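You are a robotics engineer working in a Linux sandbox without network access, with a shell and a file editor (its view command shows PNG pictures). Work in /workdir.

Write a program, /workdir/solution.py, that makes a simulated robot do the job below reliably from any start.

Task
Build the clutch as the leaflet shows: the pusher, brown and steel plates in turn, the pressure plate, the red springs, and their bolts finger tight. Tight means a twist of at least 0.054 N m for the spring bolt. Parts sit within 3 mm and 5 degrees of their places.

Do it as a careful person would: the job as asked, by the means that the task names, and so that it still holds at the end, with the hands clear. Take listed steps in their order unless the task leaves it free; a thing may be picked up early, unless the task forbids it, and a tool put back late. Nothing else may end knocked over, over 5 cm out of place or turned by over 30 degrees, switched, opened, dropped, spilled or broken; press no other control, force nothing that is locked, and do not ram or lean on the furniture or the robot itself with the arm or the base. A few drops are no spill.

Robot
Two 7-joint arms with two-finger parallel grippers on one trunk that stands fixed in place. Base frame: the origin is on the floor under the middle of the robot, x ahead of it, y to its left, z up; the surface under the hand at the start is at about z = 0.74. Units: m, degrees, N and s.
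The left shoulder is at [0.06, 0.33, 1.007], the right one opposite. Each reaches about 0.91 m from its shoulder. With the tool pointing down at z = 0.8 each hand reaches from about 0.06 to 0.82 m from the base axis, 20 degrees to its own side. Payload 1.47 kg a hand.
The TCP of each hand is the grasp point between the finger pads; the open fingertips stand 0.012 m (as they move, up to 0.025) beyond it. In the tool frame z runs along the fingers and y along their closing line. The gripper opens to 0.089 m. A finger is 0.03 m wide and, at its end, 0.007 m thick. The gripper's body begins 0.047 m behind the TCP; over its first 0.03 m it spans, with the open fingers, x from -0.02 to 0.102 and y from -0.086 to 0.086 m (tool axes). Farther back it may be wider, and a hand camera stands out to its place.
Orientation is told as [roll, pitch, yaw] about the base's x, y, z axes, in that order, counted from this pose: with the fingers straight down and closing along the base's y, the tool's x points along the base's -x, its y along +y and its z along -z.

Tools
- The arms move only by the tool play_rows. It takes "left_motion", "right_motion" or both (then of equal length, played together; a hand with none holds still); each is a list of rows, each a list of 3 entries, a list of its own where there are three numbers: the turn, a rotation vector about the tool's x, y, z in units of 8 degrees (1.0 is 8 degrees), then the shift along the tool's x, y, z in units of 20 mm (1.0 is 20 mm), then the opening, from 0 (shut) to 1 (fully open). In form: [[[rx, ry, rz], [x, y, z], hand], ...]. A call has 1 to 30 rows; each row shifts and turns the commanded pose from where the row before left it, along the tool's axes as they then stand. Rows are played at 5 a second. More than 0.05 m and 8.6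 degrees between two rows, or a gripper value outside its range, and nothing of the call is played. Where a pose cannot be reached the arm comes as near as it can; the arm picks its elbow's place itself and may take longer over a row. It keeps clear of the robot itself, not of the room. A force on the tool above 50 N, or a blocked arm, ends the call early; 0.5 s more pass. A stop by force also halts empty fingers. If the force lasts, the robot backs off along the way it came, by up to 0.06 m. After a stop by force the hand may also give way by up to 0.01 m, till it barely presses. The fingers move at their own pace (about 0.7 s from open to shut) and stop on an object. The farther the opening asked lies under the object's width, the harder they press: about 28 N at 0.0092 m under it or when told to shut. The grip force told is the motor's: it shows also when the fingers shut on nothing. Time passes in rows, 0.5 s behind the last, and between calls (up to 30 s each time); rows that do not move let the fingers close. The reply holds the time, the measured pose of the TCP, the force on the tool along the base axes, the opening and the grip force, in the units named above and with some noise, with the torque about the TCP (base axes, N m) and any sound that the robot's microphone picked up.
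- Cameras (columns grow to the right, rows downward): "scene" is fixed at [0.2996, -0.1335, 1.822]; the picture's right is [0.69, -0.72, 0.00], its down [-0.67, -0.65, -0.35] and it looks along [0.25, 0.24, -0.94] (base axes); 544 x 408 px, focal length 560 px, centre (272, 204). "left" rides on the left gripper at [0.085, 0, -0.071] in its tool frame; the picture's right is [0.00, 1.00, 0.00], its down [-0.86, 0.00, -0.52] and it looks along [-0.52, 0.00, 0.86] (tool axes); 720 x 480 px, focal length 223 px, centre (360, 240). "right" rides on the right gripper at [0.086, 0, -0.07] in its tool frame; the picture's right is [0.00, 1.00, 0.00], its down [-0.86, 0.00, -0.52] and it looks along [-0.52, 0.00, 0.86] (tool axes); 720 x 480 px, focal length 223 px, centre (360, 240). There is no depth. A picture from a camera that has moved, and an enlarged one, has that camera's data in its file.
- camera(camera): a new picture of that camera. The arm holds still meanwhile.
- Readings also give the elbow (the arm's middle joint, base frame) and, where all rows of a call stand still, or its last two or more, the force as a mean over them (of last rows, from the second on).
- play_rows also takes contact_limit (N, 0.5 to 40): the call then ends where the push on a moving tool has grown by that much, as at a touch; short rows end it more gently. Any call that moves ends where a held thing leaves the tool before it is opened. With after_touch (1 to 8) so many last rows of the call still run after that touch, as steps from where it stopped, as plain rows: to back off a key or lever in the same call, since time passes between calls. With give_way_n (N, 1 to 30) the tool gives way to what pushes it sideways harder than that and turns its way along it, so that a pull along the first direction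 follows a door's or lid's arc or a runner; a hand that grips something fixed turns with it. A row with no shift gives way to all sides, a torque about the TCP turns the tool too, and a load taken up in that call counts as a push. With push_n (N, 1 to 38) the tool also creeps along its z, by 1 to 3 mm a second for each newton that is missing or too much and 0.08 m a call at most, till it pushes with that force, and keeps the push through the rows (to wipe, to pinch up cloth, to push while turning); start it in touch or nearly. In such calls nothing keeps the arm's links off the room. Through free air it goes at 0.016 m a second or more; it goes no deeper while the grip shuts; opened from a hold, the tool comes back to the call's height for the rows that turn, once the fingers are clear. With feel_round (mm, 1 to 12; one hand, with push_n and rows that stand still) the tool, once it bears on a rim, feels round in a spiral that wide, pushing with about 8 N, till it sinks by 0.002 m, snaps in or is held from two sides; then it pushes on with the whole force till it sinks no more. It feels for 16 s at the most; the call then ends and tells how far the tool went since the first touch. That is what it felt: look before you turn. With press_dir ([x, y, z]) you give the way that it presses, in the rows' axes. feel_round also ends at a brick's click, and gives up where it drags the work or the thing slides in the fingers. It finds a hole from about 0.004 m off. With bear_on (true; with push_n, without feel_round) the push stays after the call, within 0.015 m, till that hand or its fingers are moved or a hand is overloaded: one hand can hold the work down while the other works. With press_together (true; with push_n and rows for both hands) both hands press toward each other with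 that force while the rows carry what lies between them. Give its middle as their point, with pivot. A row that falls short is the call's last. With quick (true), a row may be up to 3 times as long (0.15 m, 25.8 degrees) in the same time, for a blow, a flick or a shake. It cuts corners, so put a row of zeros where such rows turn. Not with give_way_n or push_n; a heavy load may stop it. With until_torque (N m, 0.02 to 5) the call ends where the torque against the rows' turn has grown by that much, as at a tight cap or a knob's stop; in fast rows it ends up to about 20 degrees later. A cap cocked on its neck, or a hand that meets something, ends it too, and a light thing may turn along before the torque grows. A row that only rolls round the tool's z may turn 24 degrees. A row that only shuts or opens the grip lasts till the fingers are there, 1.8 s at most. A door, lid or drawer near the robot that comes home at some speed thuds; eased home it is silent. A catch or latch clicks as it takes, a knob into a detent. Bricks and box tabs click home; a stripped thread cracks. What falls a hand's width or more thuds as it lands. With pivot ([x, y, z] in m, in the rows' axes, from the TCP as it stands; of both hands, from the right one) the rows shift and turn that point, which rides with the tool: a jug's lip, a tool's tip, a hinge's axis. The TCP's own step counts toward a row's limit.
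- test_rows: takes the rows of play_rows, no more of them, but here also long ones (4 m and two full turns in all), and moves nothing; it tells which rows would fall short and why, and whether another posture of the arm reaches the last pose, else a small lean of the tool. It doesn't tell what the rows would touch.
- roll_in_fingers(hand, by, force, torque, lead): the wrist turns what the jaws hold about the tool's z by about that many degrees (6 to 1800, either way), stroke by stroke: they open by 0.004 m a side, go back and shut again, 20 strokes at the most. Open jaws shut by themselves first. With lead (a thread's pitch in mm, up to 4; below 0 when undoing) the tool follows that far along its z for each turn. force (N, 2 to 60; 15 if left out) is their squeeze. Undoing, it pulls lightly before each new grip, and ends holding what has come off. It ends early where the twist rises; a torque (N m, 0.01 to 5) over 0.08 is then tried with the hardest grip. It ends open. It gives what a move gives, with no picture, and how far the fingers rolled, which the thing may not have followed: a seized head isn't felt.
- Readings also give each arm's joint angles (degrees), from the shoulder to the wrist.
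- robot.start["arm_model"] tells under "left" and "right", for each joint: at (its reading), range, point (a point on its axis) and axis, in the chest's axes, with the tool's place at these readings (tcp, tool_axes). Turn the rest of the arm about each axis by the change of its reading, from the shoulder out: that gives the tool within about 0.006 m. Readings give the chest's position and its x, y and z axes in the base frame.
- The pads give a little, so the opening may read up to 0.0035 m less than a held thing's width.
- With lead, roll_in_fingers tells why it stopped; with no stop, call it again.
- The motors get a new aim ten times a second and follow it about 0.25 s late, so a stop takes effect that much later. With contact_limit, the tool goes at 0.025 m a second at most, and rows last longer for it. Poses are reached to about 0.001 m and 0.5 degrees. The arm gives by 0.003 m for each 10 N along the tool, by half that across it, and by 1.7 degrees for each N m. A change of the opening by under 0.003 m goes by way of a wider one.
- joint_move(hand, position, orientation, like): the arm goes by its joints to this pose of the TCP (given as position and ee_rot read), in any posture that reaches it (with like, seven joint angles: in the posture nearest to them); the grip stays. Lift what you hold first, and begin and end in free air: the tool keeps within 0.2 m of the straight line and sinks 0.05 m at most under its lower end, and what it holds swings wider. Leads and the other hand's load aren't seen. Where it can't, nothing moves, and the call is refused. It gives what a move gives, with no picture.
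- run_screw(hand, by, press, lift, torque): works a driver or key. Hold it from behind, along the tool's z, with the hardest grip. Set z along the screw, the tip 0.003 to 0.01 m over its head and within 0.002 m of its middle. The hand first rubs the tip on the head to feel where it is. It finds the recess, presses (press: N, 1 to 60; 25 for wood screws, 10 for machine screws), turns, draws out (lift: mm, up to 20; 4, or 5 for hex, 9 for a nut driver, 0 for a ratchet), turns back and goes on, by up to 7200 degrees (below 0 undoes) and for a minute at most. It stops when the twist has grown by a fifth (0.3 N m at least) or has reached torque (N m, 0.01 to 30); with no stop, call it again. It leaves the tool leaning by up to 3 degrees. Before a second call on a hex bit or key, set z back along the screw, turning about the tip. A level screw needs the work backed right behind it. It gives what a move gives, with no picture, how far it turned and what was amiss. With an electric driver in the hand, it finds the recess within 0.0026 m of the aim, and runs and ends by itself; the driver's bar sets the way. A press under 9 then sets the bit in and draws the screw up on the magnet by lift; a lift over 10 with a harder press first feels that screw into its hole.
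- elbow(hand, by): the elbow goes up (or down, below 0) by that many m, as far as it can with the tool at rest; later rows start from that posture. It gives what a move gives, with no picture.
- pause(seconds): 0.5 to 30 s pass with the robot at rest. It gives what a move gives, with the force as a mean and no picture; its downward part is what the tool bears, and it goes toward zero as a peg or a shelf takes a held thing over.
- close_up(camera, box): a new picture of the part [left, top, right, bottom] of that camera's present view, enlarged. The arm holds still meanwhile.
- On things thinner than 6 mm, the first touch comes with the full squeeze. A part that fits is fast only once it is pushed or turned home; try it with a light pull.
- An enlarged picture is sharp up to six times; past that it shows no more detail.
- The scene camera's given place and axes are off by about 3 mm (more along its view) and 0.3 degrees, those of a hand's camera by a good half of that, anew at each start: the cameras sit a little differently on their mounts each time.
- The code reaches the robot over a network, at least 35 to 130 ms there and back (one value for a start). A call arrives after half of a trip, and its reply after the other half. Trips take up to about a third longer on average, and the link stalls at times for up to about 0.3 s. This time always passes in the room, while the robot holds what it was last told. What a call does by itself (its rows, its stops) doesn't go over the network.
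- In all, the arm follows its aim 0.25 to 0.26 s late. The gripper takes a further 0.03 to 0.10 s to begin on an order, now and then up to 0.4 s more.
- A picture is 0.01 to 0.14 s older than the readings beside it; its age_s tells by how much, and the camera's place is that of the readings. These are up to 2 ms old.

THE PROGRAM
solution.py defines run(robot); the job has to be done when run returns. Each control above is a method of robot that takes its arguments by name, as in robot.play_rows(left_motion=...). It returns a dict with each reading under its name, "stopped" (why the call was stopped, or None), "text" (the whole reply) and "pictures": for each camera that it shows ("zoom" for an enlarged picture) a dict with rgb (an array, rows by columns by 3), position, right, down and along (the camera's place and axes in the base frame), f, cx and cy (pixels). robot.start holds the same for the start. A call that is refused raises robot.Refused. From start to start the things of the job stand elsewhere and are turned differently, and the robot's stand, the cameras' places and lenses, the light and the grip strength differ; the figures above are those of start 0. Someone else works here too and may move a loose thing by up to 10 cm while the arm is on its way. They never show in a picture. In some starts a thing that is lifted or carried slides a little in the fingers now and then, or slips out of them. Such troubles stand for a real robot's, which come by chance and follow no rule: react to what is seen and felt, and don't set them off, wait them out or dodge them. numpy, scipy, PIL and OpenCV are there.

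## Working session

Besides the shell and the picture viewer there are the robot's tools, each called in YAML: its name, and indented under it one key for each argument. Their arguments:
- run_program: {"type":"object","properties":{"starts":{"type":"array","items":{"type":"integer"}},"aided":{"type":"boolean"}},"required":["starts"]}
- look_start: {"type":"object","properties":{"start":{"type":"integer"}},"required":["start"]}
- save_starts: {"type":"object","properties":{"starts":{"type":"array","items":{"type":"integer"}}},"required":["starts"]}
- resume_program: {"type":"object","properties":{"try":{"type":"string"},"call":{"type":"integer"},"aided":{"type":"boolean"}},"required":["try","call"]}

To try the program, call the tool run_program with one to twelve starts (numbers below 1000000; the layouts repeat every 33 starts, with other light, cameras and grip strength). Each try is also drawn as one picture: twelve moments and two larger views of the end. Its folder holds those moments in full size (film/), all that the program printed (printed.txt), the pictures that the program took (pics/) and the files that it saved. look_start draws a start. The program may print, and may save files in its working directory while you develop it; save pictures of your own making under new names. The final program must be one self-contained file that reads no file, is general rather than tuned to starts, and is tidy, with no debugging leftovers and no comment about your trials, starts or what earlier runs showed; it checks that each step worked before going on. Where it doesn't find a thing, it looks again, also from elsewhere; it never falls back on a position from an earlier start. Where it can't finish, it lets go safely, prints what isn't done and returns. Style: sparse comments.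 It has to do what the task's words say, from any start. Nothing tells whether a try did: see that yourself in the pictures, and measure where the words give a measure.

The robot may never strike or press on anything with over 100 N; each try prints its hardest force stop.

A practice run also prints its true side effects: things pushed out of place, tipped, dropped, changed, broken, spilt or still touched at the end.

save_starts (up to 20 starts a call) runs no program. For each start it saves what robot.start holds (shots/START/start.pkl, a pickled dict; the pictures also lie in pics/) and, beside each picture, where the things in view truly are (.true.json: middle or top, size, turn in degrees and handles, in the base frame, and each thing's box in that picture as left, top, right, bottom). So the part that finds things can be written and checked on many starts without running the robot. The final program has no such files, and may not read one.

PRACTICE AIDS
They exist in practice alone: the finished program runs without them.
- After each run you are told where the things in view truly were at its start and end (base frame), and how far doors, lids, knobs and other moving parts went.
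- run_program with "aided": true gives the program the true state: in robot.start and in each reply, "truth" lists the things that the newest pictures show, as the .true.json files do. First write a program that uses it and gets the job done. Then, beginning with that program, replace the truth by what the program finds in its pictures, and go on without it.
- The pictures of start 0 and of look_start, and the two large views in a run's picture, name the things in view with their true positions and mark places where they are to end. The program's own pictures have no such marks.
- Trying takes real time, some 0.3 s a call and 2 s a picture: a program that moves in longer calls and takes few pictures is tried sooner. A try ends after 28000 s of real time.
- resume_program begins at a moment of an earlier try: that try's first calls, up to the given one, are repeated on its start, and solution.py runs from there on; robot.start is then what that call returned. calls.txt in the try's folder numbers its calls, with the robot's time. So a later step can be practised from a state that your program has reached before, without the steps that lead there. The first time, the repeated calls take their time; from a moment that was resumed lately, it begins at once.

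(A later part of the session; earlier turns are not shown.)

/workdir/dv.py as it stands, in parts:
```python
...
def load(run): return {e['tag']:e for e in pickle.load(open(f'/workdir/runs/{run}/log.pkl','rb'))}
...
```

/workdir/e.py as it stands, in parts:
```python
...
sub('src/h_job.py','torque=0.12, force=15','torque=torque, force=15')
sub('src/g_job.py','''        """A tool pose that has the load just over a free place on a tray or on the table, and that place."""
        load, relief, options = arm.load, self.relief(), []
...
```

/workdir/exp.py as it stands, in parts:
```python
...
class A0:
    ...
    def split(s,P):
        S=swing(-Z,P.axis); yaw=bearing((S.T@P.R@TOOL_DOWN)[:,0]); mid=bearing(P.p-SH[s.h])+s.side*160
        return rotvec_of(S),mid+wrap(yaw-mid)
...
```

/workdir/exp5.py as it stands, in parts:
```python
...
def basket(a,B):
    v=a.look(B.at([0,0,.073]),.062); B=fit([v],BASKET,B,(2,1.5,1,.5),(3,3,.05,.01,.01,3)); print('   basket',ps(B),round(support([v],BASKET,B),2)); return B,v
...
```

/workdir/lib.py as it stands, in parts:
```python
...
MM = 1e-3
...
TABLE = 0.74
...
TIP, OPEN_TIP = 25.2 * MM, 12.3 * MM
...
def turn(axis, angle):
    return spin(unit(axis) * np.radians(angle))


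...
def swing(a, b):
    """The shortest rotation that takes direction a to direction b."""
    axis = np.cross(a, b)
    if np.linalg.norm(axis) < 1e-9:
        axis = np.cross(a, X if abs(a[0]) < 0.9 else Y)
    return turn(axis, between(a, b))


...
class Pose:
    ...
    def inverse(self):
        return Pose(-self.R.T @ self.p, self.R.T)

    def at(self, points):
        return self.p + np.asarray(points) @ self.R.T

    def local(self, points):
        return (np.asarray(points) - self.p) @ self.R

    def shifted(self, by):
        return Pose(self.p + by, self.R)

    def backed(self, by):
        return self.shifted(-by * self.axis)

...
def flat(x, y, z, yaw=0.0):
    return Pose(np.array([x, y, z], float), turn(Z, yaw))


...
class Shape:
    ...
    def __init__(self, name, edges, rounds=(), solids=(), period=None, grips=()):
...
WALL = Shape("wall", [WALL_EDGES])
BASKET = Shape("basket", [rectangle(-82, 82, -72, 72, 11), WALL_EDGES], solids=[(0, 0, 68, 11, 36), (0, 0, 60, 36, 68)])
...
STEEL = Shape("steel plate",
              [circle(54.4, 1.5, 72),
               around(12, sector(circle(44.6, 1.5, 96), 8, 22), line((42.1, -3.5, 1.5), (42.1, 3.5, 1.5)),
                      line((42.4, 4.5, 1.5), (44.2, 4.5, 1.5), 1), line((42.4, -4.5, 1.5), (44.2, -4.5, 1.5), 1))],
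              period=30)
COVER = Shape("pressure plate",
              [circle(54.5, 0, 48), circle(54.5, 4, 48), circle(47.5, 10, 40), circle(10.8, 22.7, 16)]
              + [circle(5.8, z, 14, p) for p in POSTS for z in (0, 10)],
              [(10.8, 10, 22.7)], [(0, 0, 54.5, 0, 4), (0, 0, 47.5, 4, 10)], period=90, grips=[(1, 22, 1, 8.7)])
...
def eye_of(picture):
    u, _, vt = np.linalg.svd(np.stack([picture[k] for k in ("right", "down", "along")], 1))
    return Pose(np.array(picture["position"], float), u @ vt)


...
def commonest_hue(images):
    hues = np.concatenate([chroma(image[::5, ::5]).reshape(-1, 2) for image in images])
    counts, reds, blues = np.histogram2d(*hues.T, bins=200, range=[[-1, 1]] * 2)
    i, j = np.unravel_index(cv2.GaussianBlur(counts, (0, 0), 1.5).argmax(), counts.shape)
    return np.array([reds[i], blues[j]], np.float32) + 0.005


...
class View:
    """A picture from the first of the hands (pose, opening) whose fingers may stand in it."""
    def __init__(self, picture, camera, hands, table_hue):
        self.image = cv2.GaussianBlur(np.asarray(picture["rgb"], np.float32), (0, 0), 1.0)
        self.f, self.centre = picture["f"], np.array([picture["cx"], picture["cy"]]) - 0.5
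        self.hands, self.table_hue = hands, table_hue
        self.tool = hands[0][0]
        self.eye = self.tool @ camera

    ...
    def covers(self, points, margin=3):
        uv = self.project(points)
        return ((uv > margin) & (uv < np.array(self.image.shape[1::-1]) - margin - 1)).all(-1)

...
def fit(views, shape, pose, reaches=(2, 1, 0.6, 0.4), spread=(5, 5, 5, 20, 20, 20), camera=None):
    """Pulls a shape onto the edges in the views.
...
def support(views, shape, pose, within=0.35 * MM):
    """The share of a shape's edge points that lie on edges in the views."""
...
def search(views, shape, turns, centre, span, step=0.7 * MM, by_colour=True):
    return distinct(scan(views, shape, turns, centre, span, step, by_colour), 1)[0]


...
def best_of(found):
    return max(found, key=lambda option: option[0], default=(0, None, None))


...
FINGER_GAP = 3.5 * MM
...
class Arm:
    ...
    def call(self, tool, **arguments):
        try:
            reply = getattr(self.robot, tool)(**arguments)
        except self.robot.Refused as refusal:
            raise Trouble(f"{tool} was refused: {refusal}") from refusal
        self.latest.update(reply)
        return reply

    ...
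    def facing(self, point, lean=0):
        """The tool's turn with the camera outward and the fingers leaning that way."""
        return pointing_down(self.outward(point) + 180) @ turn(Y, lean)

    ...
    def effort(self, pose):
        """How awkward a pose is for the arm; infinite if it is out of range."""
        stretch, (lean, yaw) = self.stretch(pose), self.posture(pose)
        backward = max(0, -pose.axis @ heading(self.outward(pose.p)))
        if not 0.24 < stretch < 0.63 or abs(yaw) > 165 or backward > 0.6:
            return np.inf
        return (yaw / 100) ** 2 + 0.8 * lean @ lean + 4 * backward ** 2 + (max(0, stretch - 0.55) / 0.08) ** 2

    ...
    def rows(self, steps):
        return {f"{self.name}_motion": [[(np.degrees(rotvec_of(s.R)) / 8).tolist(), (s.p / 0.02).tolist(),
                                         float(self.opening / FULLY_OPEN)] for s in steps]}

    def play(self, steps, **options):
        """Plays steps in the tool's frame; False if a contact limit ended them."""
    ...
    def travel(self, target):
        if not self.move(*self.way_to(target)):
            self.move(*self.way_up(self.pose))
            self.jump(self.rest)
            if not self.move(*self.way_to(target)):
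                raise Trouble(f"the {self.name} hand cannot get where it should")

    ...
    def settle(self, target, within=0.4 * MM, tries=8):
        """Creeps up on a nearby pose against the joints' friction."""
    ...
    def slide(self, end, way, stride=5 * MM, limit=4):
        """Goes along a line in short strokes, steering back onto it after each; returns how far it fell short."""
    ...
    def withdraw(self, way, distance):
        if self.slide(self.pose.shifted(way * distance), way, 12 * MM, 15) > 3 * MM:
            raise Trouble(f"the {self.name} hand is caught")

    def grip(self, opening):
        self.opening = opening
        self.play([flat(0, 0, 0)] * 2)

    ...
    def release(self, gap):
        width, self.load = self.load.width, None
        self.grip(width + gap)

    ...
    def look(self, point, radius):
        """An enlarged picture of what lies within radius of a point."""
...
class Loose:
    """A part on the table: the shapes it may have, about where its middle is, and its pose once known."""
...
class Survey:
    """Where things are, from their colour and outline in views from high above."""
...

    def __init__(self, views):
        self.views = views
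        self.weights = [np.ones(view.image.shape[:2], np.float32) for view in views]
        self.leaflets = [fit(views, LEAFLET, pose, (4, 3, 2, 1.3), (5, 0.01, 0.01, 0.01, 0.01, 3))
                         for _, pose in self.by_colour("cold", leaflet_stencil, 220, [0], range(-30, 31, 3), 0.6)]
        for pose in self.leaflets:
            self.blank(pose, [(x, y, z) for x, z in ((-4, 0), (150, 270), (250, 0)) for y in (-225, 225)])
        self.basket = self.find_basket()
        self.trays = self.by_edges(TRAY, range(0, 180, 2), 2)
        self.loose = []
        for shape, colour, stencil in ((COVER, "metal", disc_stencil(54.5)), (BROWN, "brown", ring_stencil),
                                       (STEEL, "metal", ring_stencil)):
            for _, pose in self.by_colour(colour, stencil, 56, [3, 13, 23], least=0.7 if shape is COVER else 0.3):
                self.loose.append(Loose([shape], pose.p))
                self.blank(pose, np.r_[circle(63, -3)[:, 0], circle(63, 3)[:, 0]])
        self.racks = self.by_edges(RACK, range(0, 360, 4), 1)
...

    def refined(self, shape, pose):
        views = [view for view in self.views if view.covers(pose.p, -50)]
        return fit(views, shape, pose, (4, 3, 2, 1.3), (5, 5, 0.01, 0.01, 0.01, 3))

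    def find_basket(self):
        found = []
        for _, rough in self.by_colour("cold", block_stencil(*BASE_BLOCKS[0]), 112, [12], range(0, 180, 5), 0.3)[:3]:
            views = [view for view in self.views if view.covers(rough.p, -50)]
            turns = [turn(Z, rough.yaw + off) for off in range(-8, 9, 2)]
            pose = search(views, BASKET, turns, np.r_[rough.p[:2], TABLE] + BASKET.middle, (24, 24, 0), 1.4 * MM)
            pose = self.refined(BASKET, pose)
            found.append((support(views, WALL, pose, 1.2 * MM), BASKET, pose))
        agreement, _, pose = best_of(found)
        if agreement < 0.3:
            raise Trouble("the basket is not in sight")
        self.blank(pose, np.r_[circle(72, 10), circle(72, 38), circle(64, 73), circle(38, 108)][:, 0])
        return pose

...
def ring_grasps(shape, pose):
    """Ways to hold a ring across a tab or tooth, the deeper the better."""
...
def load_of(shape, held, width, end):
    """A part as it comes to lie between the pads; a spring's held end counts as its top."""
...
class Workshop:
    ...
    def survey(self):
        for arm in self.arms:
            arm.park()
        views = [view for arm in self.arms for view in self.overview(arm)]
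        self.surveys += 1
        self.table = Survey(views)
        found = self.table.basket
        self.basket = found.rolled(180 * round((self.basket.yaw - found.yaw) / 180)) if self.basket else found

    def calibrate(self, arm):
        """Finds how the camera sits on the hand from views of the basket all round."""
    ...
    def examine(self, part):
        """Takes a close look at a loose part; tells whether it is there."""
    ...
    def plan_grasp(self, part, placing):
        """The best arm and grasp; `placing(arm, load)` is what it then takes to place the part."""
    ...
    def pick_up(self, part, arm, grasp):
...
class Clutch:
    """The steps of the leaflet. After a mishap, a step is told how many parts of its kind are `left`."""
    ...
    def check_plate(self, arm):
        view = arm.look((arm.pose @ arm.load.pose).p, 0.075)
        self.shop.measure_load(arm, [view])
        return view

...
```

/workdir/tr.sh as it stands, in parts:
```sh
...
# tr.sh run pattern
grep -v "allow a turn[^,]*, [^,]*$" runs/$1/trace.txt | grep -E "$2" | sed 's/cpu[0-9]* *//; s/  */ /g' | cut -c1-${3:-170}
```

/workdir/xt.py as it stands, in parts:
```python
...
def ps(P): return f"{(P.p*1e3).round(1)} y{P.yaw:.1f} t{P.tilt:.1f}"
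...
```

View /workdir/runs/039_start795/film.png

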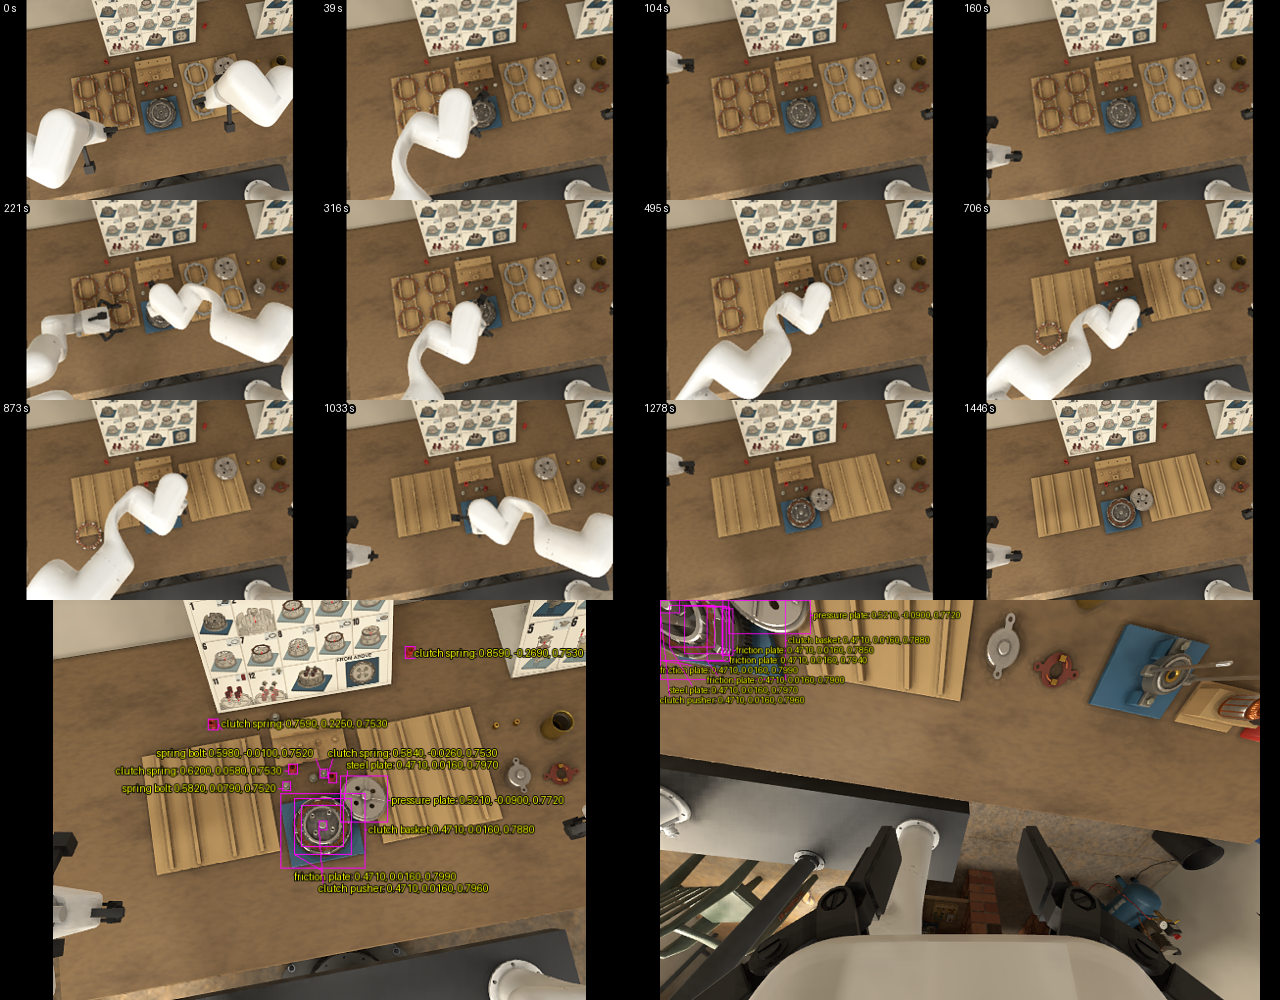

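View /workdir/runs/039_start801/film.png

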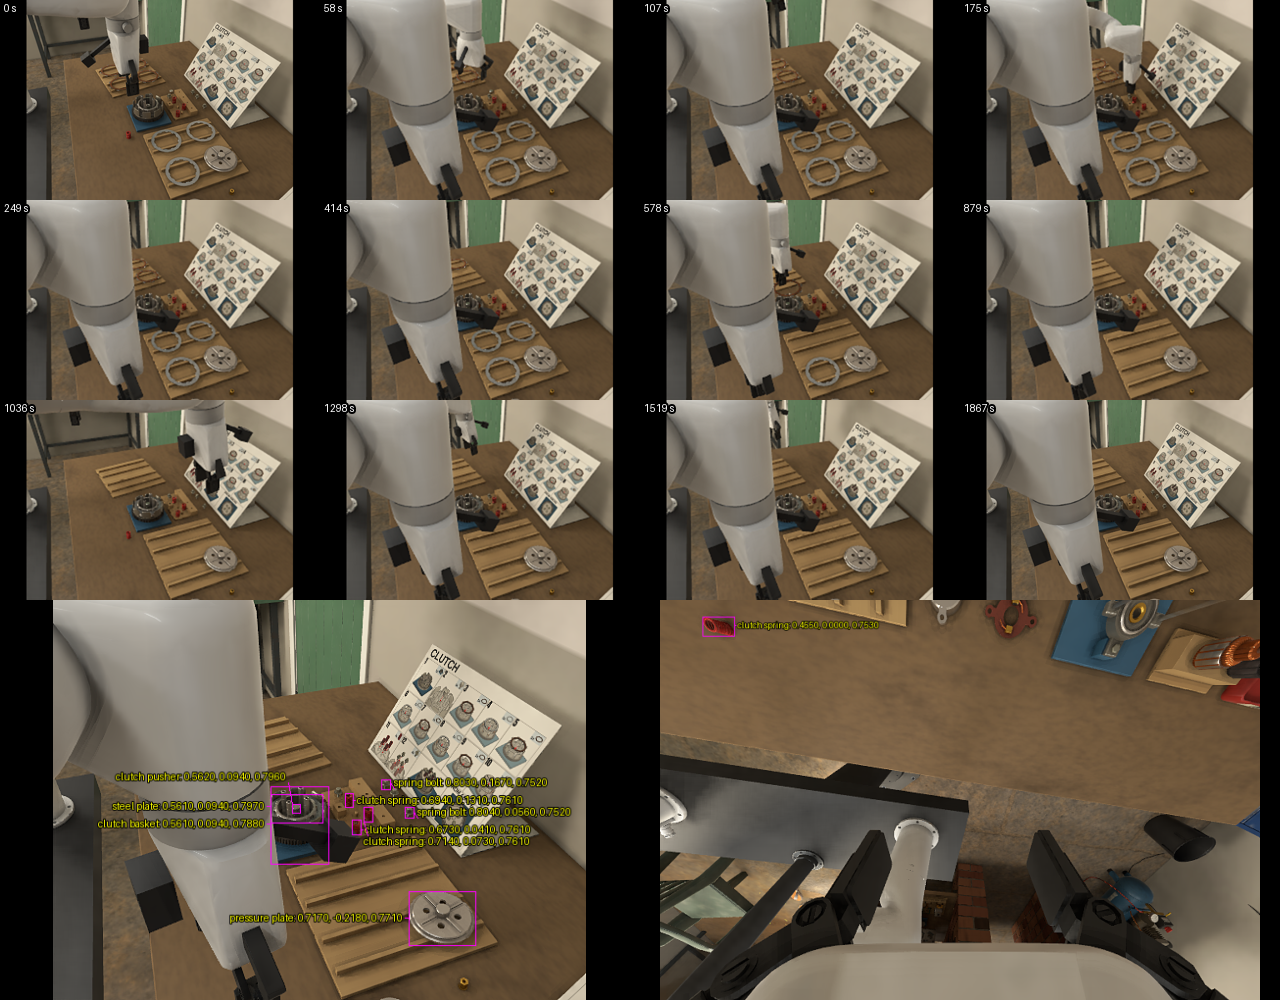

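View /workdir/runs/039_start807/film.png

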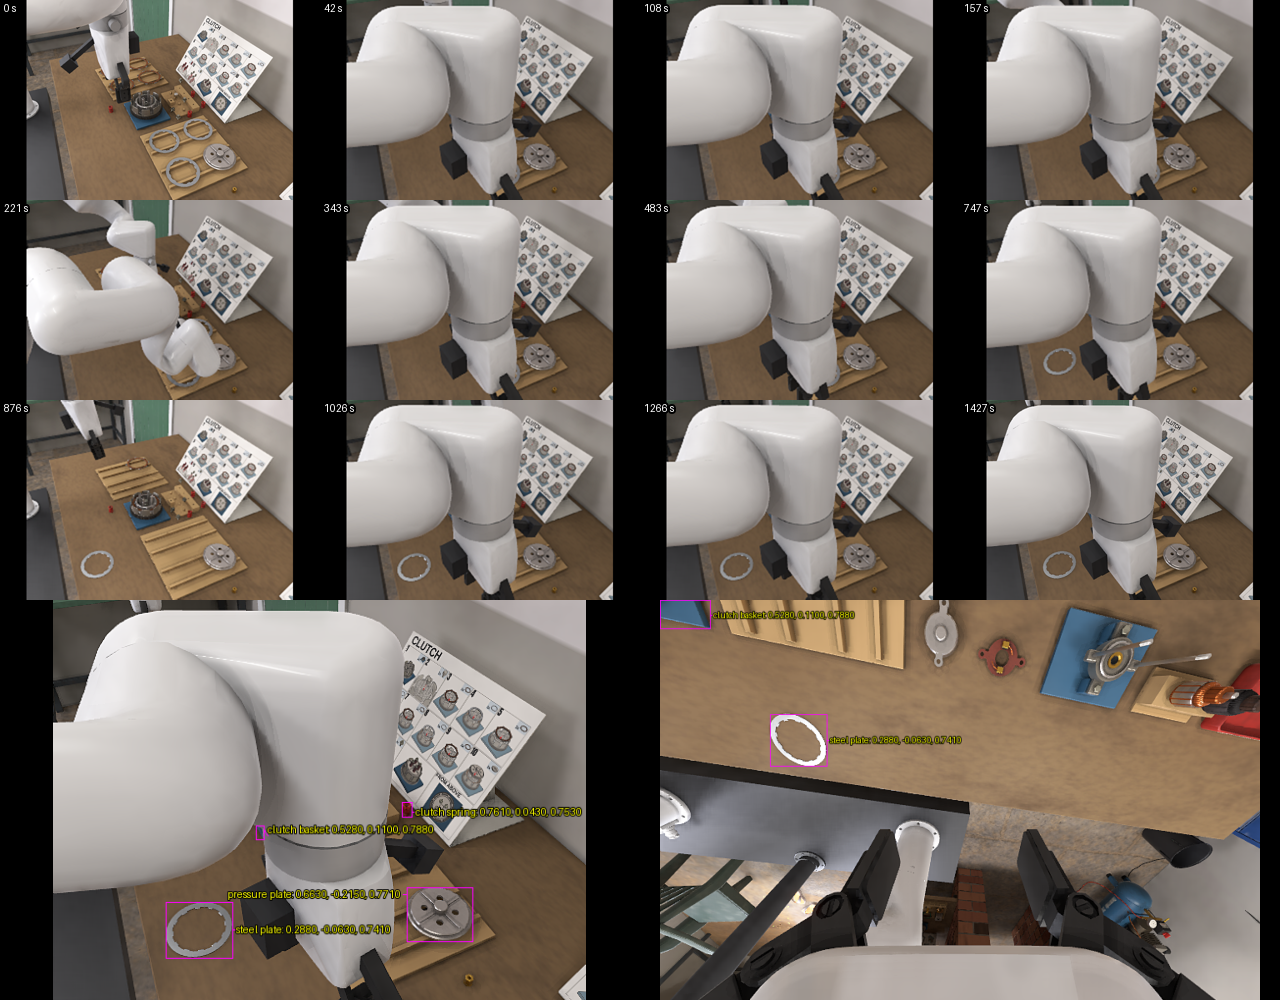

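```bash
cd /workdir && grep -n -E "pick_up.*plate.*74[0-3]\.\]" -A6 runs/0[23]*/trace.txt | grep -E "> pick_up|take|!|short" | sed 's/cpu[0-9]* *//; s/  */ /g' | cut -c1-210 | head -50; echo; grep -E "plate left the" -B7 runs/03[3-8]*/trace.txt | grep -E "take|> check_plate|stop|! " | sed 's/cpu[0-9]* *//; s/  */ /g' | cut -c1-170 | head -70; sed -n 1,20p src/a_base.py; ls runs/039_start807/pics | tail -3
```

```text
runs/033_start663/trace.txt- 312.8 c219 take right brown plate [506.9 185.6 760. ] y10.2 t0.2 0.0183 1 -> None w17.7
runs/033_start663/trace.txt- 314.8 c221 > check_plate right
runs/033_start663/trace.txt- 316.2 c223 stop right stopped in row 1 (right hand): the held thing left the tool; the commanded pose is now the measured one [0.5, 0.4, 0.3]
runs/033_start663/trace.txt: 316.2 c223 ! insert_plate the brown plate left the right hand
runs/033_start669/trace.txt- 398.2 c268 take right steel plate [715.6 -78. 760.1] y12.5 t0.2 0.0134 1 -> None w12.6
runs/033_start669/trace.txt- 401.1 c271 > check_plate right
runs/033_start669/trace.txt- 404.1 c273 stop right stopped in row 12 (right hand): the held thing left the tool; the commanded pose is now the measured one [-1.0, 1.5, -1
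runs/033_start669/trace.txt: 404.1 c273 ! insert_plate the steel plate left the right hand
runs/033_start684/trace.txt- 397.0 c272 take right steel plate [ 662.8 -124.4 760.1] y12.0 t0.3 0.0134 1 -> None w13.0
runs/033_start684/trace.txt- 398.8 c274 > check_plate right
runs/033_start684/trace.txt- 401.7 c276 stop right stopped in row 12 (right hand): the held thing left the tool; the commanded pose is now the measured one [-1.0, 2.4, -0
runs/033_start684/trace.txt: 401.7 c276 ! insert_plate the steel plate left the right hand
runs/036_start733/trace.txt- 657.7 c479 take right pressure plate [ 622.5 -217. 759.8] y10.1 t0.2 0.022 1 -> None w22.0
runs/036_start733/trace.txt: 659.6 c481 ! pick_up the pressure plate left the right hand
runs/036_start733/trace.txt: 659.6 c481 ! insert_plate the pressure plate left the right hand
runs/036_start748/trace.txt- 566.2 c411 take left brown plate [410.7 476.5 759.6] y29.4 t0.3 0.0183 1 -> None w17.3
runs/036_start748/trace.txt- 568.1 c413 > check_plate left
runs/036_start748/trace.txt- 570.5 c415 stop left stopped in row 9 (left hand): the held thing left the tool; the commanded pose is now the measured one [0.1, -0.8, 0.7]
runs/036_start748/trace.txt: 570.5 c415 ! insert_plate the brown plate left the left hand
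runs/036_start751/trace.txt- 902.8 c591 take right pressure plate [ 602.9 -256.2 760. ] y14.4 t0.4 0.022 1 -> None w22.1
runs/036_start751/trace.txt- 904.9 c593 > check_plate right
runs/036_start751/trace.txt- 908.8 c595 stop right stopped in row 15 (right hand): the held thing left the tool; the commanded pose is now the measured one [-1.1, 1.1, -0
runs/036_start751/trace.txt: 908.8 c595 ! insert_plate the pressure plate left the right hand
runs/038_start788/trace.txt- 625.1 c463 take left pressure plate [556.1 -74.4 759.8] y27.0 t0.2 0.022 1 -> None w21.9
runs/038_start788/trace.txt- 627.1 c465 > check_plate left
runs/038_start788/trace.txt- 629.1 c467 stop left stopped in row 7 (left hand): the held thing left the tool; the commanded pose is now the measured one [1.9, 1.3, -0.6]
runs/038_start788/trace.txt: 629.1 c467 ! insert_plate the pressure plate left the left hand
"""Builds the clutch: pusher, brown and steel plates in turn, pressure plate, springs, bolts."""
from dataclasses import dataclass, replace
from functools import partial
from itertools import combinations, product

import cv2
import numpy as np
from scipy.spatial.transform import Rotation

MM = 1e-3
X, Y, Z = np.eye(3)
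TABLE = 0.74
TOOL_DOWN = np.diag([-1.0, 1.0, -1.0])
FULLY_OPEN = 0.089
TIP, OPEN_TIP = 25.2 * MM, 12.3 * MM


class Trouble(Exception):
    """A step did not work out."""

924_zoom.png
930_zoom.json
930_zoom.png
```

```bash
cd /workdir && cat src/c_vision.py; cat dv.py; sed -n 1,60p src/b_shapes.py
```

```text
# ---------------------------------------------------------------- pictures

def eye_of(picture):
    u, _, vt = np.linalg.svd(np.stack([picture[k] for k in ("right", "down", "along")], 1))
    return Pose(np.array(picture["position"], float), u @ vt)


def sample(image, pixels, border=cv2.BORDER_REPLICATE):
    return cv2.remap(image, pixels.astype(np.float32), None, cv2.INTER_LINEAR, borderMode=border)


def disc(radius):
    return cv2.getStructuringElement(cv2.MORPH_ELLIPSE, (2 * int(radius) + 1,) * 2)


def chroma(image):
    logs = np.log(image + 8)
    return logs[..., ::2] - logs[..., 1:2]


def commonest_hue(images):
    hues = np.concatenate([chroma(image[::5, ::5]).reshape(-1, 2) for image in images])
    counts, reds, blues = np.histogram2d(*hues.T, bins=200, range=[[-1, 1]] * 2)
    i, j = np.unravel_index(cv2.GaussianBlur(counts, (0, 0), 1.5).argmax(), counts.shape)
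    return np.array([reds[i], blues[j]], np.float32) + 0.005


def tint(image, table_hue, colour):
    """How surely each pixel has a colour, from 0 to 1, judged against the table's own."""
    red, blue = np.moveaxis(chroma(image) - table_hue, -1, 0)
    cold = blue - red
    margin = {"red": red - 0.55, "brown": np.minimum(red - 0.15, 0.6 - red), "cold": cold - 0.17,
              "metal": np.minimum(cold - 0.17, 0.8 - cv2.dilate(cold, disc(4)))}[colour]
    return np.clip(margin / 0.1 + 0.5, 0, 1)


class View:
    """A picture from the first of the hands (pose, opening) whose fingers may stand in it."""

    def __init__(self, picture, camera, hands, table_hue):
        self.image = cv2.GaussianBlur(np.asarray(picture["rgb"], np.float32), (0, 0), 1.0)
        self.f, self.centre = picture["f"], np.array([picture["cx"], picture["cy"]]) - 0.5
        self.hands, self.table_hue = hands, table_hue
        self.tool = hands[0][0]
        self.eye = self.tool @ camera

    def project(self, points):
        q = self.eye.local(points)
        return self.centre + self.f * q[..., :2] / np.maximum(q[..., 2:], 1e-3)

    def covers(self, points, margin=3):
        uv = self.project(points)
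        return ((uv > margin) & (uv < np.array(self.image.shape[1::-1]) - margin - 1)).all(-1)

    def outline(self, shape, pose):
        points, tangents = shape.outline(pose.local(self.eye.p))
        points, tangents = pose.at(points), tangents @ pose.R.T
        shown = self.covers(points)
        for tool, opening in self.hands:
            start = tool.local(points)
            boxes = finger_boxes(opening) + np.array([-1, 1])[:, None] * 0.8 * MM
            t = (boxes[:, :, None] - start) / (tool.local(self.eye.p) - start + 1e-9)
            shown &= ~(t.min(1).max(-1).clip(0) < t.max(1).min(-1).clip(None, 1)).any(0)
        return points[shown], tangents[shown]

    def patch(self, plane, half, step):
        """The picture as it falls on a plane's x and y, and where it is valid."""
        ticks = np.arange(-round(half / step), round(half / step) + 1) * step
        points = plane.at(np.stack([*np.meshgrid(ticks, ticks), np.zeros((len(ticks),) * 2)], -1))
        shrink = step * self.f / np.linalg.norm(plane.p - self.eye.p)
        image = cv2.GaussianBlur(self.image, (0, 0), 0.4 * shrink) if shrink > 2 else self.image
        return sample(image, self.project(points)), self.covers(points)

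    def share(self, colour, points):
        """The share of these points that shows a colour."""
        return float(tint(sample(self.image, self.project(points)[None]), self.table_hue, colour).mean())

    def cast(self, points, plane):
        """Where points appear on a plane, in its x and y."""
        eye, q = plane.local(self.eye.p), plane.local(points)
        return (eye + (q - eye) * eye[2] / (eye[2] - q[..., 2:]))[..., :2]

    def find_edges(self, points, tangents, reach):
        """For each point the pixel of the best edge across it, the normal, and its strength from 0 to 1."""
        uv = self.project(points)
        along = unit(self.project(points + 1e-4 * tangents) - uv)
        normal = along[:, ::-1] * [-1, 1]
        reach = max(1.5, reach * self.f / self.eye.local(points.mean(0))[2])
        steps = np.arange(-np.ceil(reach) - 1, np.ceil(reach) + 1.1, 0.5)
        path = uv[:, None] + normal[:, None] * steps[:, None]
        rows = [sample(self.image, path + k * along[:, None]) for k in (-1.5, 0, 1.5)]
        profile = sum(rows) / 3
        across = np.linalg.norm(profile[:, 2:] - profile[:, :-2], axis=2)
        lengthwise = np.linalg.norm(rows[2] - rows[0], axis=2)[:, 1:-1] / 3
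        steps = steps[1:-1]
        peak = np.zeros_like(across, bool)
        peak[:, 1:-1] = (across[:, 1:-1] >= across[:, :-2]) & (across[:, 1:-1] >= across[:, 2:])
        merit = peak * np.sqrt(np.maximum(across - lengthwise, 0))
        best = (merit * np.exp(-0.7 * (steps / reach) ** 2)).argmax(1).clip(1, len(steps) - 2)
        index = np.arange(len(points))
        a, b, c = (across[index, best + k] for k in (-1, 0, 1))
        shift = steps[best] + 0.25 * np.clip((a - c) / (a - 2 * b + c - 1e-9), -1, 1)
        return uv + normal * shift[:, None], normal, np.clip(merit[index, best] ** 2 / 7, 0, 1)


def nudged(pose, step, about):
    R = spin(step[3:])
    return Pose(about + step[:3] + R @ (pose.p - about), R @ pose.R)


def fit(views, shape, pose, reaches=(2, 1, 0.6, 0.4), spread=(5, 5, 5, 20, 20, 20), camera=None):
    """Pulls a shape onto the edges in the views.

    reaches are mm; spread tells how far the pose may be off, in mm and degrees along its own axes.
    Given the camera's seat on the tool, that is fitted too and returned beside the pose.
    """
    units = np.array([MM] * 3 + [np.radians(1)] * 3)
    frame = np.kron(np.eye(2), pose.R.T) / (np.array(spread) * units)[:, None]
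    prior = np.zeros((12, 12))
    prior[:6, :6] = frame.T @ frame
    prior[6:, 6:] = np.diag((np.array([2, 2, 3.5, 0.25, 0.25, 0.25]) * units) ** -2.0)
    size = 6 if camera is None else 12
    moved = np.zeros(12)
    for reach in np.repeat(reaches, 2) * MM:
        about = pose.at(shape.middle)
        rows, misses, weights = [], [], []
        for view in views:
            points, tangents = view.outline(shape, pose)
            if len(points) < 5:
                continue
            found, normal, strength = view.find_edges(points, tangents, reach)
            q = view.eye.local(points)
            depth = q[:, 2:]
            push = np.hstack([normal, -(normal * q[:, :2]).sum(1, keepdims=True) / depth])
            world = push @ view.eye.R.T
            rows.append(np.hstack([world, np.cross(points - about, world), -push, -np.cross(q, push)]))
            misses.append(((found - view.project(points)) * normal).sum(1) * depth[:, 0] / view.f)
            weights.append(strength)
        if not rows:
            break
        rows, misses, weights = np.vstack(rows)[:, :size], np.concatenate(misses), np.concatenate(weights)
        step = np.zeros(size)
        for scale in np.array([0.7, 0.5, 0.35, 0.35]) * reach:
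            w = weights / (1 + ((misses - rows @ step) / scale) ** 2) / (0.5 * MM) ** 2
            step = np.linalg.solve((rows.T * w) @ rows + prior[:size, :size],
                                   rows.T @ (w * misses) - (prior @ moved)[:size])
        moved[:size] += step
        pose = nudged(pose, step[:6], about)
        if camera is not None:
            camera = camera @ Pose(step[6:9], spin(step[9:]))
            for view in views:
                view.eye = view.tool @ camera
    return pose if camera is None else (pose, camera)


def support(views, shape, pose, within=0.35 * MM):
    """The share of a shape's edge points that lie on edges in the views."""
    votes = []
    for view in views:
        points, tangents = view.outline(shape, pose)
        if len(points) >= 5:
            found, _, strength = view.find_edges(points, tangents, within)
            pixels = max(0.8, within * view.f / view.eye.local(pose.p)[2])
            votes.append(strength * np.exp(-(np.linalg.norm(found - view.project(points), axis=1) / pixels) ** 2))
    return float(np.concatenate(votes).mean()) if votes else 0.0


def edge_field(image):
    """Edge directions as doubled angles, weak and strong edges counting nearly alike."""
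    image = np.atleast_3d(image).astype(np.float32)
    gx, gy = (np.atleast_3d(cv2.Sobel(image, cv2.CV_32F, *d)) / 8 for d in ((1, 0), (0, 1)))
    field = np.dstack([(gx * gx - gy * gy).sum(2), 2 * (gx * gy).sum(2)])
    power = np.linalg.norm(field, axis=2, keepdims=True) + 1e-6
    return cv2.GaussianBlur(field / power / (1 + 9 / np.sqrt(power)), (0, 0), 0.8)


def correlate(field, spots, along, step):
    """How well edge points with these tangents meet the field, summed, for each shift."""
    cells = np.round(spots / step).astype(int)
    half = np.abs(cells).max()
    kernel = np.zeros((2 * half + 1, 2 * half + 1, 2), np.float32)
    np.add.at(kernel, (cells[:, 1] + half, cells[:, 0] + half),
              np.stack([along[:, 1] ** 2 - along[:, 0] ** 2, -2 * along[:, 0] * along[:, 1]], 1))
    return cv2.matchTemplate(cv2.copyMakeBorder(field, *[half] * 4, cv2.BORDER_CONSTANT), kernel, cv2.TM_CCORR)


def match(field, view, shape, pose, plane, step):
    """How well a shape's outline meets the field for each shift along the plane."""
    points, tangents = shape.outline(pose.local(view.eye.p))
    points = pose.at(points)
    spots = view.cast(points, plane)
    along = unit(view.cast(points + 1e-4 * tangents @ pose.R.T, plane) - spots)
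    return correlate(field, spots, along, step) / len(points)


def directions(count):
    k = np.arange(count) + 0.5
    z = 1 - 2 * k / count
    return heading(k * 137.508) * np.sqrt(1 - z * z)[:, None] + z[:, None] * Z


def scan(views, shape, turns, centre, span, step, by_colour=True):
    """For each turn, the score and pose of the best place for a shape's middle within span (mm) of centre."""
    colour = by_colour and {SPRING: "red", BROWN: "brown"}.get(shape)
    counts = np.round(np.array(span) * MM / (1.6 * step))
    places = centre + 1.6 * step * np.stack(np.meshgrid(*[np.arange(-n, n + 1) for n in counts]), -1).reshape(-1, 3)
    looks = []
    for view in views:
        plane = Pose(centre, swing(Z, unit(view.eye.p - centre)))
        spots = view.cast(places, plane)
        image, valid = view.patch(plane, np.abs(spots).max() + 1.1 * shape.radius + 2 * step, step)
        if colour:
            image = 150 * cv2.morphologyEx(tint(image, view.table_hue, colour), cv2.MORPH_CLOSE, disc(2.2 * MM / step))
        cells = np.round(spots / step).astype(int) + len(image) // 2
        looks.append((view, plane, edge_field(image) * valid[..., None], cells[:, 1] * len(image) + cells[:, 0]))
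    for R in turns:
        pose = Pose(centre - R @ shape.middle, R)
        scores = np.zeros(len(places))
        for view, plane, field, cells in looks:
            scores += match(field, view, shape, pose, plane, step).ravel()[cells]
        yield scores.max(), pose.shifted(places[scores.argmax()] - centre)


def distinct(scored, count):
    """The best few poses that are not alike."""
    best = []
    for _, pose in sorted(scored, key=lambda option: -option[0]):
        if len(best) < count and all(between(pose.axis, other.axis) > 22 or np.linalg.norm(pose.p - other.p) > 0.025
                                     for other in best):
            best.append(pose)
    return best


def search(views, shape, turns, centre, span, step=0.7 * MM, by_colour=True):
    return distinct(scan(views, shape, turns, centre, span, step, by_colour), 1)[0]


def part_turns(shape):
    return [swing(Z, axis) for axis in directions(260) if shape is not SPRING or axis[2] > 0]


def plate_turns(shape, normals):
    """Turns that lay a plate across these normals, the pressure plate either way up."""
    return [swing(Z, side * normal) for normal in normals for side in ((1, -1) if shape is COVER else (1,))]


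def refine(views, shape, pose, tilt=20):
    """A shape with the fitted pose and support that a rough pose leads to."""
    if shape.period:
        turns = [pose.rolled(yaw).R for yaw in range(0, shape.period, 3)]
        pose = search(views, shape, turns, pose.at(shape.middle), (2, 2, 4), 1.0 * MM, by_colour=False)
        leans = np.radians([(0, 0, 0), (4, 0, 0), (-4, 0, 0), (0, 4, 0), (0, -4, 0)])
        pose = max((fit(views, shape, Pose(pose.p, pose.R @ spin(lean)), (2.5, 1.5, 1, 0.5), (3, 3, 5, 4, 4, 3))
                    for lean in leans), key=partial(support, views, shape))
    else:
        pose = fit(views, shape, pose, (2, 1.2, 0.8, 0.5, 0.3), (5, 5, 5, tilt, tilt, 1))
    return support(views, shape, pose), shape, pose


def best_of(found):
    return max(found, key=lambda option: option[0], default=(0, None, None))


def fit_camera(views, basket, camera):
    """The support, the basket's pose and the camera's seat on the tool that rough guesses of both lead to."""
    for view in views:
        view.eye = view.tool @ camera
    basket, camera = fit(views, HUB, basket, (4, 3, 2, 1.2, 0.7, 0.5), (5, 5, 0.1, 0.01, 0.01, 5), camera)
    return support(views, HUB, basket), basket, camera


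def recognise_part(views, shapes, centre):
    """The small part that best explains the views: its support, shape and pose."""
    found, span = [], (10, 10, 14)
    for shape in shapes:
        scored = sorted(scan(views, shape, part_turns(shape), centre, span, 0.7 * MM), key=lambda option: -option[0])
        found += [refine(views, shape, pose) for pose in distinct(scored, 3) + [pose for _, pose in scored[1:24]]]
        for R in (np.eye(3), turn(X, 180)):
            agreement, _, pose = refine(views, shape, search(views, shape, [R], centre, span), tilt=0.01)
            found.append((agreement + 0.04, shape, pose))
    return best_of(found)


def recognise_plate(views, shape, centre, normal):
    """A plate's support, shape and pose."""
    leans = [axis for axis in directions(1000) if axis @ normal > 0.88]
    guesses = [pose for normals in ([normal], leans)
               for pose in distinct(scan(views, shape, plate_turns(shape, normals), centre, (10, 10, 16), 1.2 * MM), 2)]
    return best_of([refine(views, shape, pose) for pose in guesses])


def recognise_fallen(views, shape, basket, stack):
    """The support, shape and pose of a part that lies on the basket or leans on it."""
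    def astray(pose):
        if shape.period:
            x, y, z = basket.local(pose.at(shape.edges[:, 0])).T / MM
            floor = np.where((np.abs(x) < 78) & (np.abs(y) < 68), 11, 0)
            return (z > floor - 7).all() and np.linalg.norm(basket.local(pose.p) / MM - (stack - 7) * Z) > 11
        return np.linalg.norm(basket.local(pose.at(shape.middle))[:2] / MM - POSTS, axis=1).min() > 8

    scored = []
    if shape.period:
        for radius, levels in ((0, (75, 100)), (30, (75, 100)), (60, (45, 70)), (90, (25, 50))):
            for out in heading(np.linspace(0, 360, radius // 5 + 1, endpoint=False)):
                turns = plate_turns(shape, [axis for axis in directions(700) if axis[2] > 0.9 - radius / 150
                                            and abs(np.cross(axis, out)[2]) < 0.4 and axis @ out > radius / 90 - 0.6])
                for level in levels:
                    scored += scan(views, shape, turns, basket.p + (radius * out + level * Z) * MM, (17, 17, 13), 1.8 * MM)
    else:
        for x, y in product(range(-45, 46, 30), repeat=2):
            scored += scan(views, shape, part_turns(shape), basket.at(np.array([x, y, stack + 13]) * MM), (16, 16, 14), 0.8 * MM)
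    found = [refine(views, shape, pose) for pose in distinct([option for option in scored if astray(option[1])], 14)]
    return best_of([option for option in found if astray(option[2])])


def follow_plate(views, shape, tool, expected):
    """The support and pose of a held plate, which may have turned, slid or drooped."""
    fitted = partial(fit, views, shape, reaches=(3, 2, 1.2, 0.7, 0.4), spread=(3, 3, 3, 4, 4, 4))
    backing = partial(support, views, shape)
    pose = fitted(expected)
    if backing(pose) < 0.5:
        slips = [(0, (0, 0, yaw)) for yaw in (-7, 7)]
        slips += [(slid, (droop, pitch, 0)) for slid, droop, pitch in product((0, 6), range(-24, 25, 8), (-8, 0, 8))]
        pads = tool.at((TIP - 6 * MM) * Z)
        other = max((fitted(nudged(expected, np.r_[-slid * MM * Z, tool.R @ np.radians(by)], pads)) for slid, by in slips),
                    key=backing)
        pose = other if backing(other) > backing(pose) + 0.05 else pose
    pose = max((pose.rolled(yaw) for yaw in np.arange(0, shape.period, 1.5)), key=partial(backing, within=0.7 * MM))
    pose = fitted(pose, reaches=(1.2, 0.7, 0.4))
    return backing(pose), pose


def follow_part(views, shape, tool, expected):
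    """The support and pose of a held small part, which may have slid or pivoted between the pads."""
    turns = [turn(tool.R[:, 1], pitch) @ expected.R for pitch in range(-30, 31, 5)]
    guesses = [(0, expected), (0.05, search(views, shape, turns, expected.at(shape.middle), (8, 8, 8)))]
    poses = [(doubt, fit(views, shape, guess, (2, 1.2, 0.7, 0.4), (3, 0.7, 3, 0.2, 5, 0.01))) for doubt, guess in guesses]
    return max(((support(views, shape, pose) - doubt, pose) for doubt, pose in poses), key=lambda option: option[0])
import pickle, numpy as np, cv2
def load(run): return {e['tag']:e for e in pickle.load(open(f'/workdir/runs/{run}/log.pkl','rb'))}
def bgr(p): return np.ascontiguousarray(p['rgb'][...,::-1])
def sheet(ims,cols,name='m',scale=1):
    h=max(i.shape[0] for i in ims); w=max(i.shape[1] for i in ims)
    ims=[cv2.copyMakeBorder(i if i.ndim==3 else cv2.cvtColor(i,cv2.COLOR_GRAY2BGR),0,h-i.shape[0],0,w-i.shape[1],cv2.BORDER_CONSTANT) for i in ims]
    while len(ims)%cols: ims.append(np.zeros_like(ims[0]))
    m=np.vstack([np.hstack(ims[i:i+cols]) for i in range(0,len(ims),cols)])
    if scale!=1: m=cv2.resize(m,None,fx=scale,fy=scale,interpolation=cv2.INTER_AREA if scale<1 else cv2.INTER_CUBIC)
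    cv2.imwrite(f'/workdir/v/{name}.png',m)
def proj(p,X):
    d=np.asarray(X,float)-p['position']; z=d@p['along']
    return np.stack([p['cx']+p['f']*(d@p['right'])/z,p['cy']+p['f']*(d@p['down'])/z],-1)
def ortho(p,c,half,res):
    g=np.arange(-half,half,res)+res/2
    X=np.stack([c[0]-g[:,None]+0*g[None],c[1]-g[None]+0*g[:,None],np.full((len(g),len(g)),c[2])],-1)
    uv=(proj(p,X)-0.5).astype(np.float32)
    return cv2.remap(bgr(p),uv[...,0],uv[...,1],cv2.INTER_CUBIC)
def loadlog(run):
    L=pickle.load(open(f'/workdir/runs/{run}/log.pkl','rb'))
    for e in L: e['pic']['rgb']=cv2.imdecode(e['pic']['rgb'],1)
    return L


# ---------------------------------------------------------------- shapes
# An edge point is [place, tangent, side from which it shows]; drawings are in mm.

def circle(radius, z, count=32, centre=(0, 0), wall=0, face=0):
    out = heading((np.arange(count) + 0.5) * 360 / count)
    return np.stack([radius * out + [*centre, z], np.cross(Z, out), wall * out + face * Z], 1)


def line(a, b, count=3, side=(0, 0, 0)):
    a, b = np.array(a, float), np.array(b, float)
    return np.array([[a + (b - a) * (i + 0.5) / count, unit(b - a), side] for i in range(count)])


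def rectangle(x0, x1, y0, y1, z):
    corners = [(x0, y0, z), (x1, y0, z), (x1, y1, z), (x0, y1, z)]
    return np.concatenate([line(a, b, int(np.linalg.norm(np.subtract(a, b)) / 6) + 1)
                           for a, b in zip(corners, corners[1:] + corners[:1])])


def around(count, *edges, first=0):
    one = np.concatenate(edges)
    return np.concatenate([one @ turn(Z, first + i * 360 / count).T for i in range(count)])


def sector(edges, start, end):
    return edges[(bearing(edges[:, 0].T) - start) % 360 < end - start]


class Shape:
    """Sharp edges, round sides (r, z0, z1) and the cylinders (x, y, r, z0, z1) that hide them.

    A plate's outline repeats after `period` degrees. Each of the `grips` is an end (1 is the top), the width there,
    and from where to where the pads may bear, counted from that end; the first one of an end is its best.
    """

    def __init__(self, name, edges, rounds=(), solids=(), period=None, grips=()):
        self.edges = np.concatenate(edges) * np.array([MM, 1, 1])[:, None]
        self.rounds = np.array(rounds, float).reshape(-1, 3) * MM
        self.solids = np.array([(0, 0, *r) for r in rounds] + list(solids), float).reshape(-1, 5) * MM
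        self.name, self.period, self.grips = name, period, grips
        self.length = self.edges[:, 0, 2].max()
        self.middle = Z * (self.edges[:, 0, 2].min() + self.length) / 2
        self.radius = np.linalg.norm(self.edges[:, 0] - self.middle, axis=1).max()

    def outline(self, eye):
        """Edge points and tangents that show from a place given in the shape's frame."""
        facing = np.einsum("ij,ij->i", self.edges[:, 2], eye - self.edges[:, 0]) >= 0
        points, tangents = [self.edges[facing, 0]], [self.edges[facing, 1]]
        off = np.hypot(eye[0], eye[1])
        for r, z0, z1 in self.rounds[self.rounds[:, 0] < off]:
            sides = r * heading(bearing(eye) + np.array([-1, 1]) * np.degrees(np.arccos(r / off)))
            count = int((z1 - z0) * off / np.linalg.norm(eye) / (1.4 * MM))
            heights = z0 + (z1 - z0) * (np.arange(count) + 0.5) / max(count, 1)
            points.append((sides[:, None] + heights[:, None] * Z).reshape(-1, 3))
            tangents.append(np.tile(Z, (2 * count, 1)))
        points, tangents = np.concatenate(points), np.concatenate(tangents)
        shown = ~self.hides(points, eye)
        return points[shown], tangents[shown]
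```

```bash
cd /workdir && python3 - <<'E'
import re
def sub(f,a,b):
    s=open(f).read(); assert s.count(a)==1,(f,a,s.count(a)); open(f,'w').write(s.replace(a,b))
sub('src/e_survey.py','def __init__(self, views):','def __init__(self, views, basket):')
sub('src/e_survey.py','self.basket = self.find_basket()','self.basket = self.find_basket(basket)')
sub('src/e_survey.py','''    def find_basket(self):
        found = []
''','''    def find_basket(self, last_seen):
        guesses = [last_seen] if last_seen else []
''')
sub('src/e_survey.py','''            pose = search(views, BASKET, turns, np.r_[rough.p[:2], TABLE] + BASKET.middle, (24, 24, 0), 1.4 * MM)
            pose = self.refined(BASKET, pose)
            found.append((support(views, WALL, pose, 1.2 * MM), BASKET, pose))
        agreement, _, pose = best_of(found)
''','''            guesses.append(search(views, BASKET, turns, np.r_[rough.p[:2], TABLE] + BASKET.middle, (24, 24, 0), 1.4 * MM))
        poses = [self.refined(BASKET, guess) for guess in guesses]
        agreement, _, pose = best_of((support(self.showing(pose), WALL, pose, 1.2 * MM), BASKET, pose) for pose in poses)
''')
sub('src/e_survey.py','''            views = [view for view in self.views if view.covers(rough.p, -50)]
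            turns = [turn(Z, rough.yaw + off) for off in range(-8, 9, 2)]
''','''            views, turns = self.showing(rough), [turn(Z, rough.yaw + off) for off in range(-8, 9, 2)]
''')
sub('src/e_survey.py','''    def refined(self, shape, pose):
        views = [view for view in self.views if view.covers(pose.p, -50)]
        return fit(views, shape, pose,''','''    def showing(self, pose):
        return [view for view in self.views if view.covers(pose.p, -50)]

    def refined(self, shape, pose):
        return fit(self.showing(pose), shape, pose,''')
sub('src/g_job.py','Survey(views)','Survey(views, self.basket)')
E
cat > x13.py <<'E'


def run(robot):
    C=Clutch(robot); shop=C.shop; arm=shop.arms[1]
    shop.survey(); shop.calibrate(arm)
    shop.nearest_arm=lambda place: arm
    placing=lambda a,l: 0 if a is arm else 50
    part=min((p for p in shop.table.loose if STEEL in p.shapes),key=lambda p:p.place[0]+p.place[1])
    shop.examine(part); a,g=shop.plan_grasp(part,placing); shop.pick_up(part,a,g)
    k=int(arm.lens['f']*1000)
    spot=np.array([0.31,(-0.07,-0.2)[k%2],TABLE])
    def lay():
        R=arm.facing(spot); R=swing(R@arm.load.pose.axis,Z)@R
        T=Pose(spot-R@arm.load.pose.p,R); T=T.shifted(Z*max(0,TABLE+1.5*MM+TIP-T.p[2]))
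        arm.travel(T.shifted(.02*Z)); arm.slide(T,-Z,10*MM); arm.release(7*MM); arm.withdraw(Z,.02)
    lay()
    def st(w): print('   ',w,'tipz',round((arm.pose.at(TIP*Z)[2]-TABLE)*1e3,2),'tilt',round(arm.pose.tilt,2),'w',round(arm.width*1e3,1),arm.latest['right_wrist_force'],arm.latest['right_torque'],arm.latest['right_grasp_force'])
    def pushed(n,opening=0,pre=4):
        r=arm.rows([flat(0,0,0)]*pre); arm.opening=opening; r['right_motion']+=arm.rows([flat(0,0,0)]*5)['right_motion']
        arm.call('play_rows',**r,push_n=n)
    def v0(): arm.play([flat(0,0,0)]*4,push_n=3); st('pushed'); arm.grip(0)
    def v1(): pushed(5)
    def v2(): pushed(12)
    def v3(): pushed(5,9*MM)
    def v4():
        arm.play([flat(0,0,0)]*4,push_n=3); st('pushed'); arm.play([flat(0,0,2*MM)]*1+[flat(0,0,0)]); st('down'); arm.grip(0)
    V=[v0,v1,v2,v3,v4]; V=V[k%5:]+V[:k%5]
    part=Loose([STEEL],spot+MM*Z); shop.table.loose.append(part)
    for n,v in enumerate(V[:4]):
      try:
        ok=shop.examine(part); print(v.__name__,ok,ps(part.pose))
        if not ok: break
        P=flat(*part.pose.p[:2],TABLE,part.pose.yaw) if n%2 or v is not v0 else part.pose
        g=min((g for g in ring_grasps(STEEL,P) if P.local(g.tool.at(TIP*Z))[2]>0),key=lambda g:g.cost+arm.effort(g.tool))
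        arm.opening=g.width+2*FINGER_GAP; arm.travel(g.tool.backed(.02)); arm.slide(g.tool,g.tool.axis,10*MM); arm.settle(g.tool,.6*MM,3); st('at')
        v(); st('shut'); arm.look(arm.pose.at(TIP*Z),.025)
        arm.withdraw(Z,.015); st('up'); 
        if arm.width>8*MM:
            arm.load=load_of(STEEL,g.tool.inverse()@P,g.width,1); C.check_plate(arm); print('    held',ps(arm.load.pose),'want',ps(g.tool.inverse()@P))
            arm.play([flat(0,0,-.02),flat(0,0,-.02),flat(.02,0,0),flat(-.02,0,0),flat(0,0,.02),flat(0,0,.02)]); C.check_plate(arm); print('    held',ps(arm.load.pose))
            arm.slide(arm.pose.shifted(-.013*Z),-Z,13*MM); arm.release(7*MM); arm.withdraw(Z,.02)
      except Trouble as e: print('   trouble',e)
E
./build.sh xt.py x13.py
cat > o1.py <<'E'
import sys,json,glob,os,time
from lib import *
def views_of(run):
    out=[]
    for f in sorted(glob.glob(f'runs/{run}/pics/*_zoom.json'),key=lambda f:int(os.path.basename(f).split('_')[0])):
        j=json.load(open(f)); j['file']=f[:-4]+'png'; out.append(j)
    return out
cam=Pose(np.array([0.085,0,-0.071]),np.stack([[0,1,0],[-.857,0,-.515],[-.515,0,.857]],1).astype(float))
def mk(j):
    p=dict(j); p['rgb']=cv2.imread(j['file'])[...,::-1]; e=eye_of(p)
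    return View(p,cam,[(e@cam.inverse(),0.02)],None)
if __name__=='__main__':
    J=views_of('039_start795'); print(J[0].keys())
    S=[j for j in J if j['position'][2]>1.17]; print(len(S))
    for i in range(len(S)-6,len(S)-6*8,-6):
        V=[mk(j) for j in S[i:i+6]]
        for h in (V[:3],V[3:]):
            hue=commonest_hue([v.image for v in h])
            for v in h: v.table_hue=hue
        for known in (flat(.471,.016,TABLE,91),None):
            try:
                s=Survey(V,known); print(i,known is not None,(s.basket.p*1e3).round(),round(s.basket.yaw),round(support([v for v in V if v.covers(s.basket.p,-50)],WALL,s.basket,1.2*MM),2),[(l.shapes[0].name[:3],(l.place*1e3).round().astype(int).tolist()) for l in s.loose if l.shapes[0].period],'faint',[(l.place*1e3).round().astype(int).tolist() for l in s.faint if l.shapes[0] is COVER],flush=True)
            except Trouble as e: print(i,known is not None,e,flush=True)
E
OMP_NUM_THREADS=1 nohup python3 o1.py > o1.txt 2>&1 &
```

```text
(no output)
```

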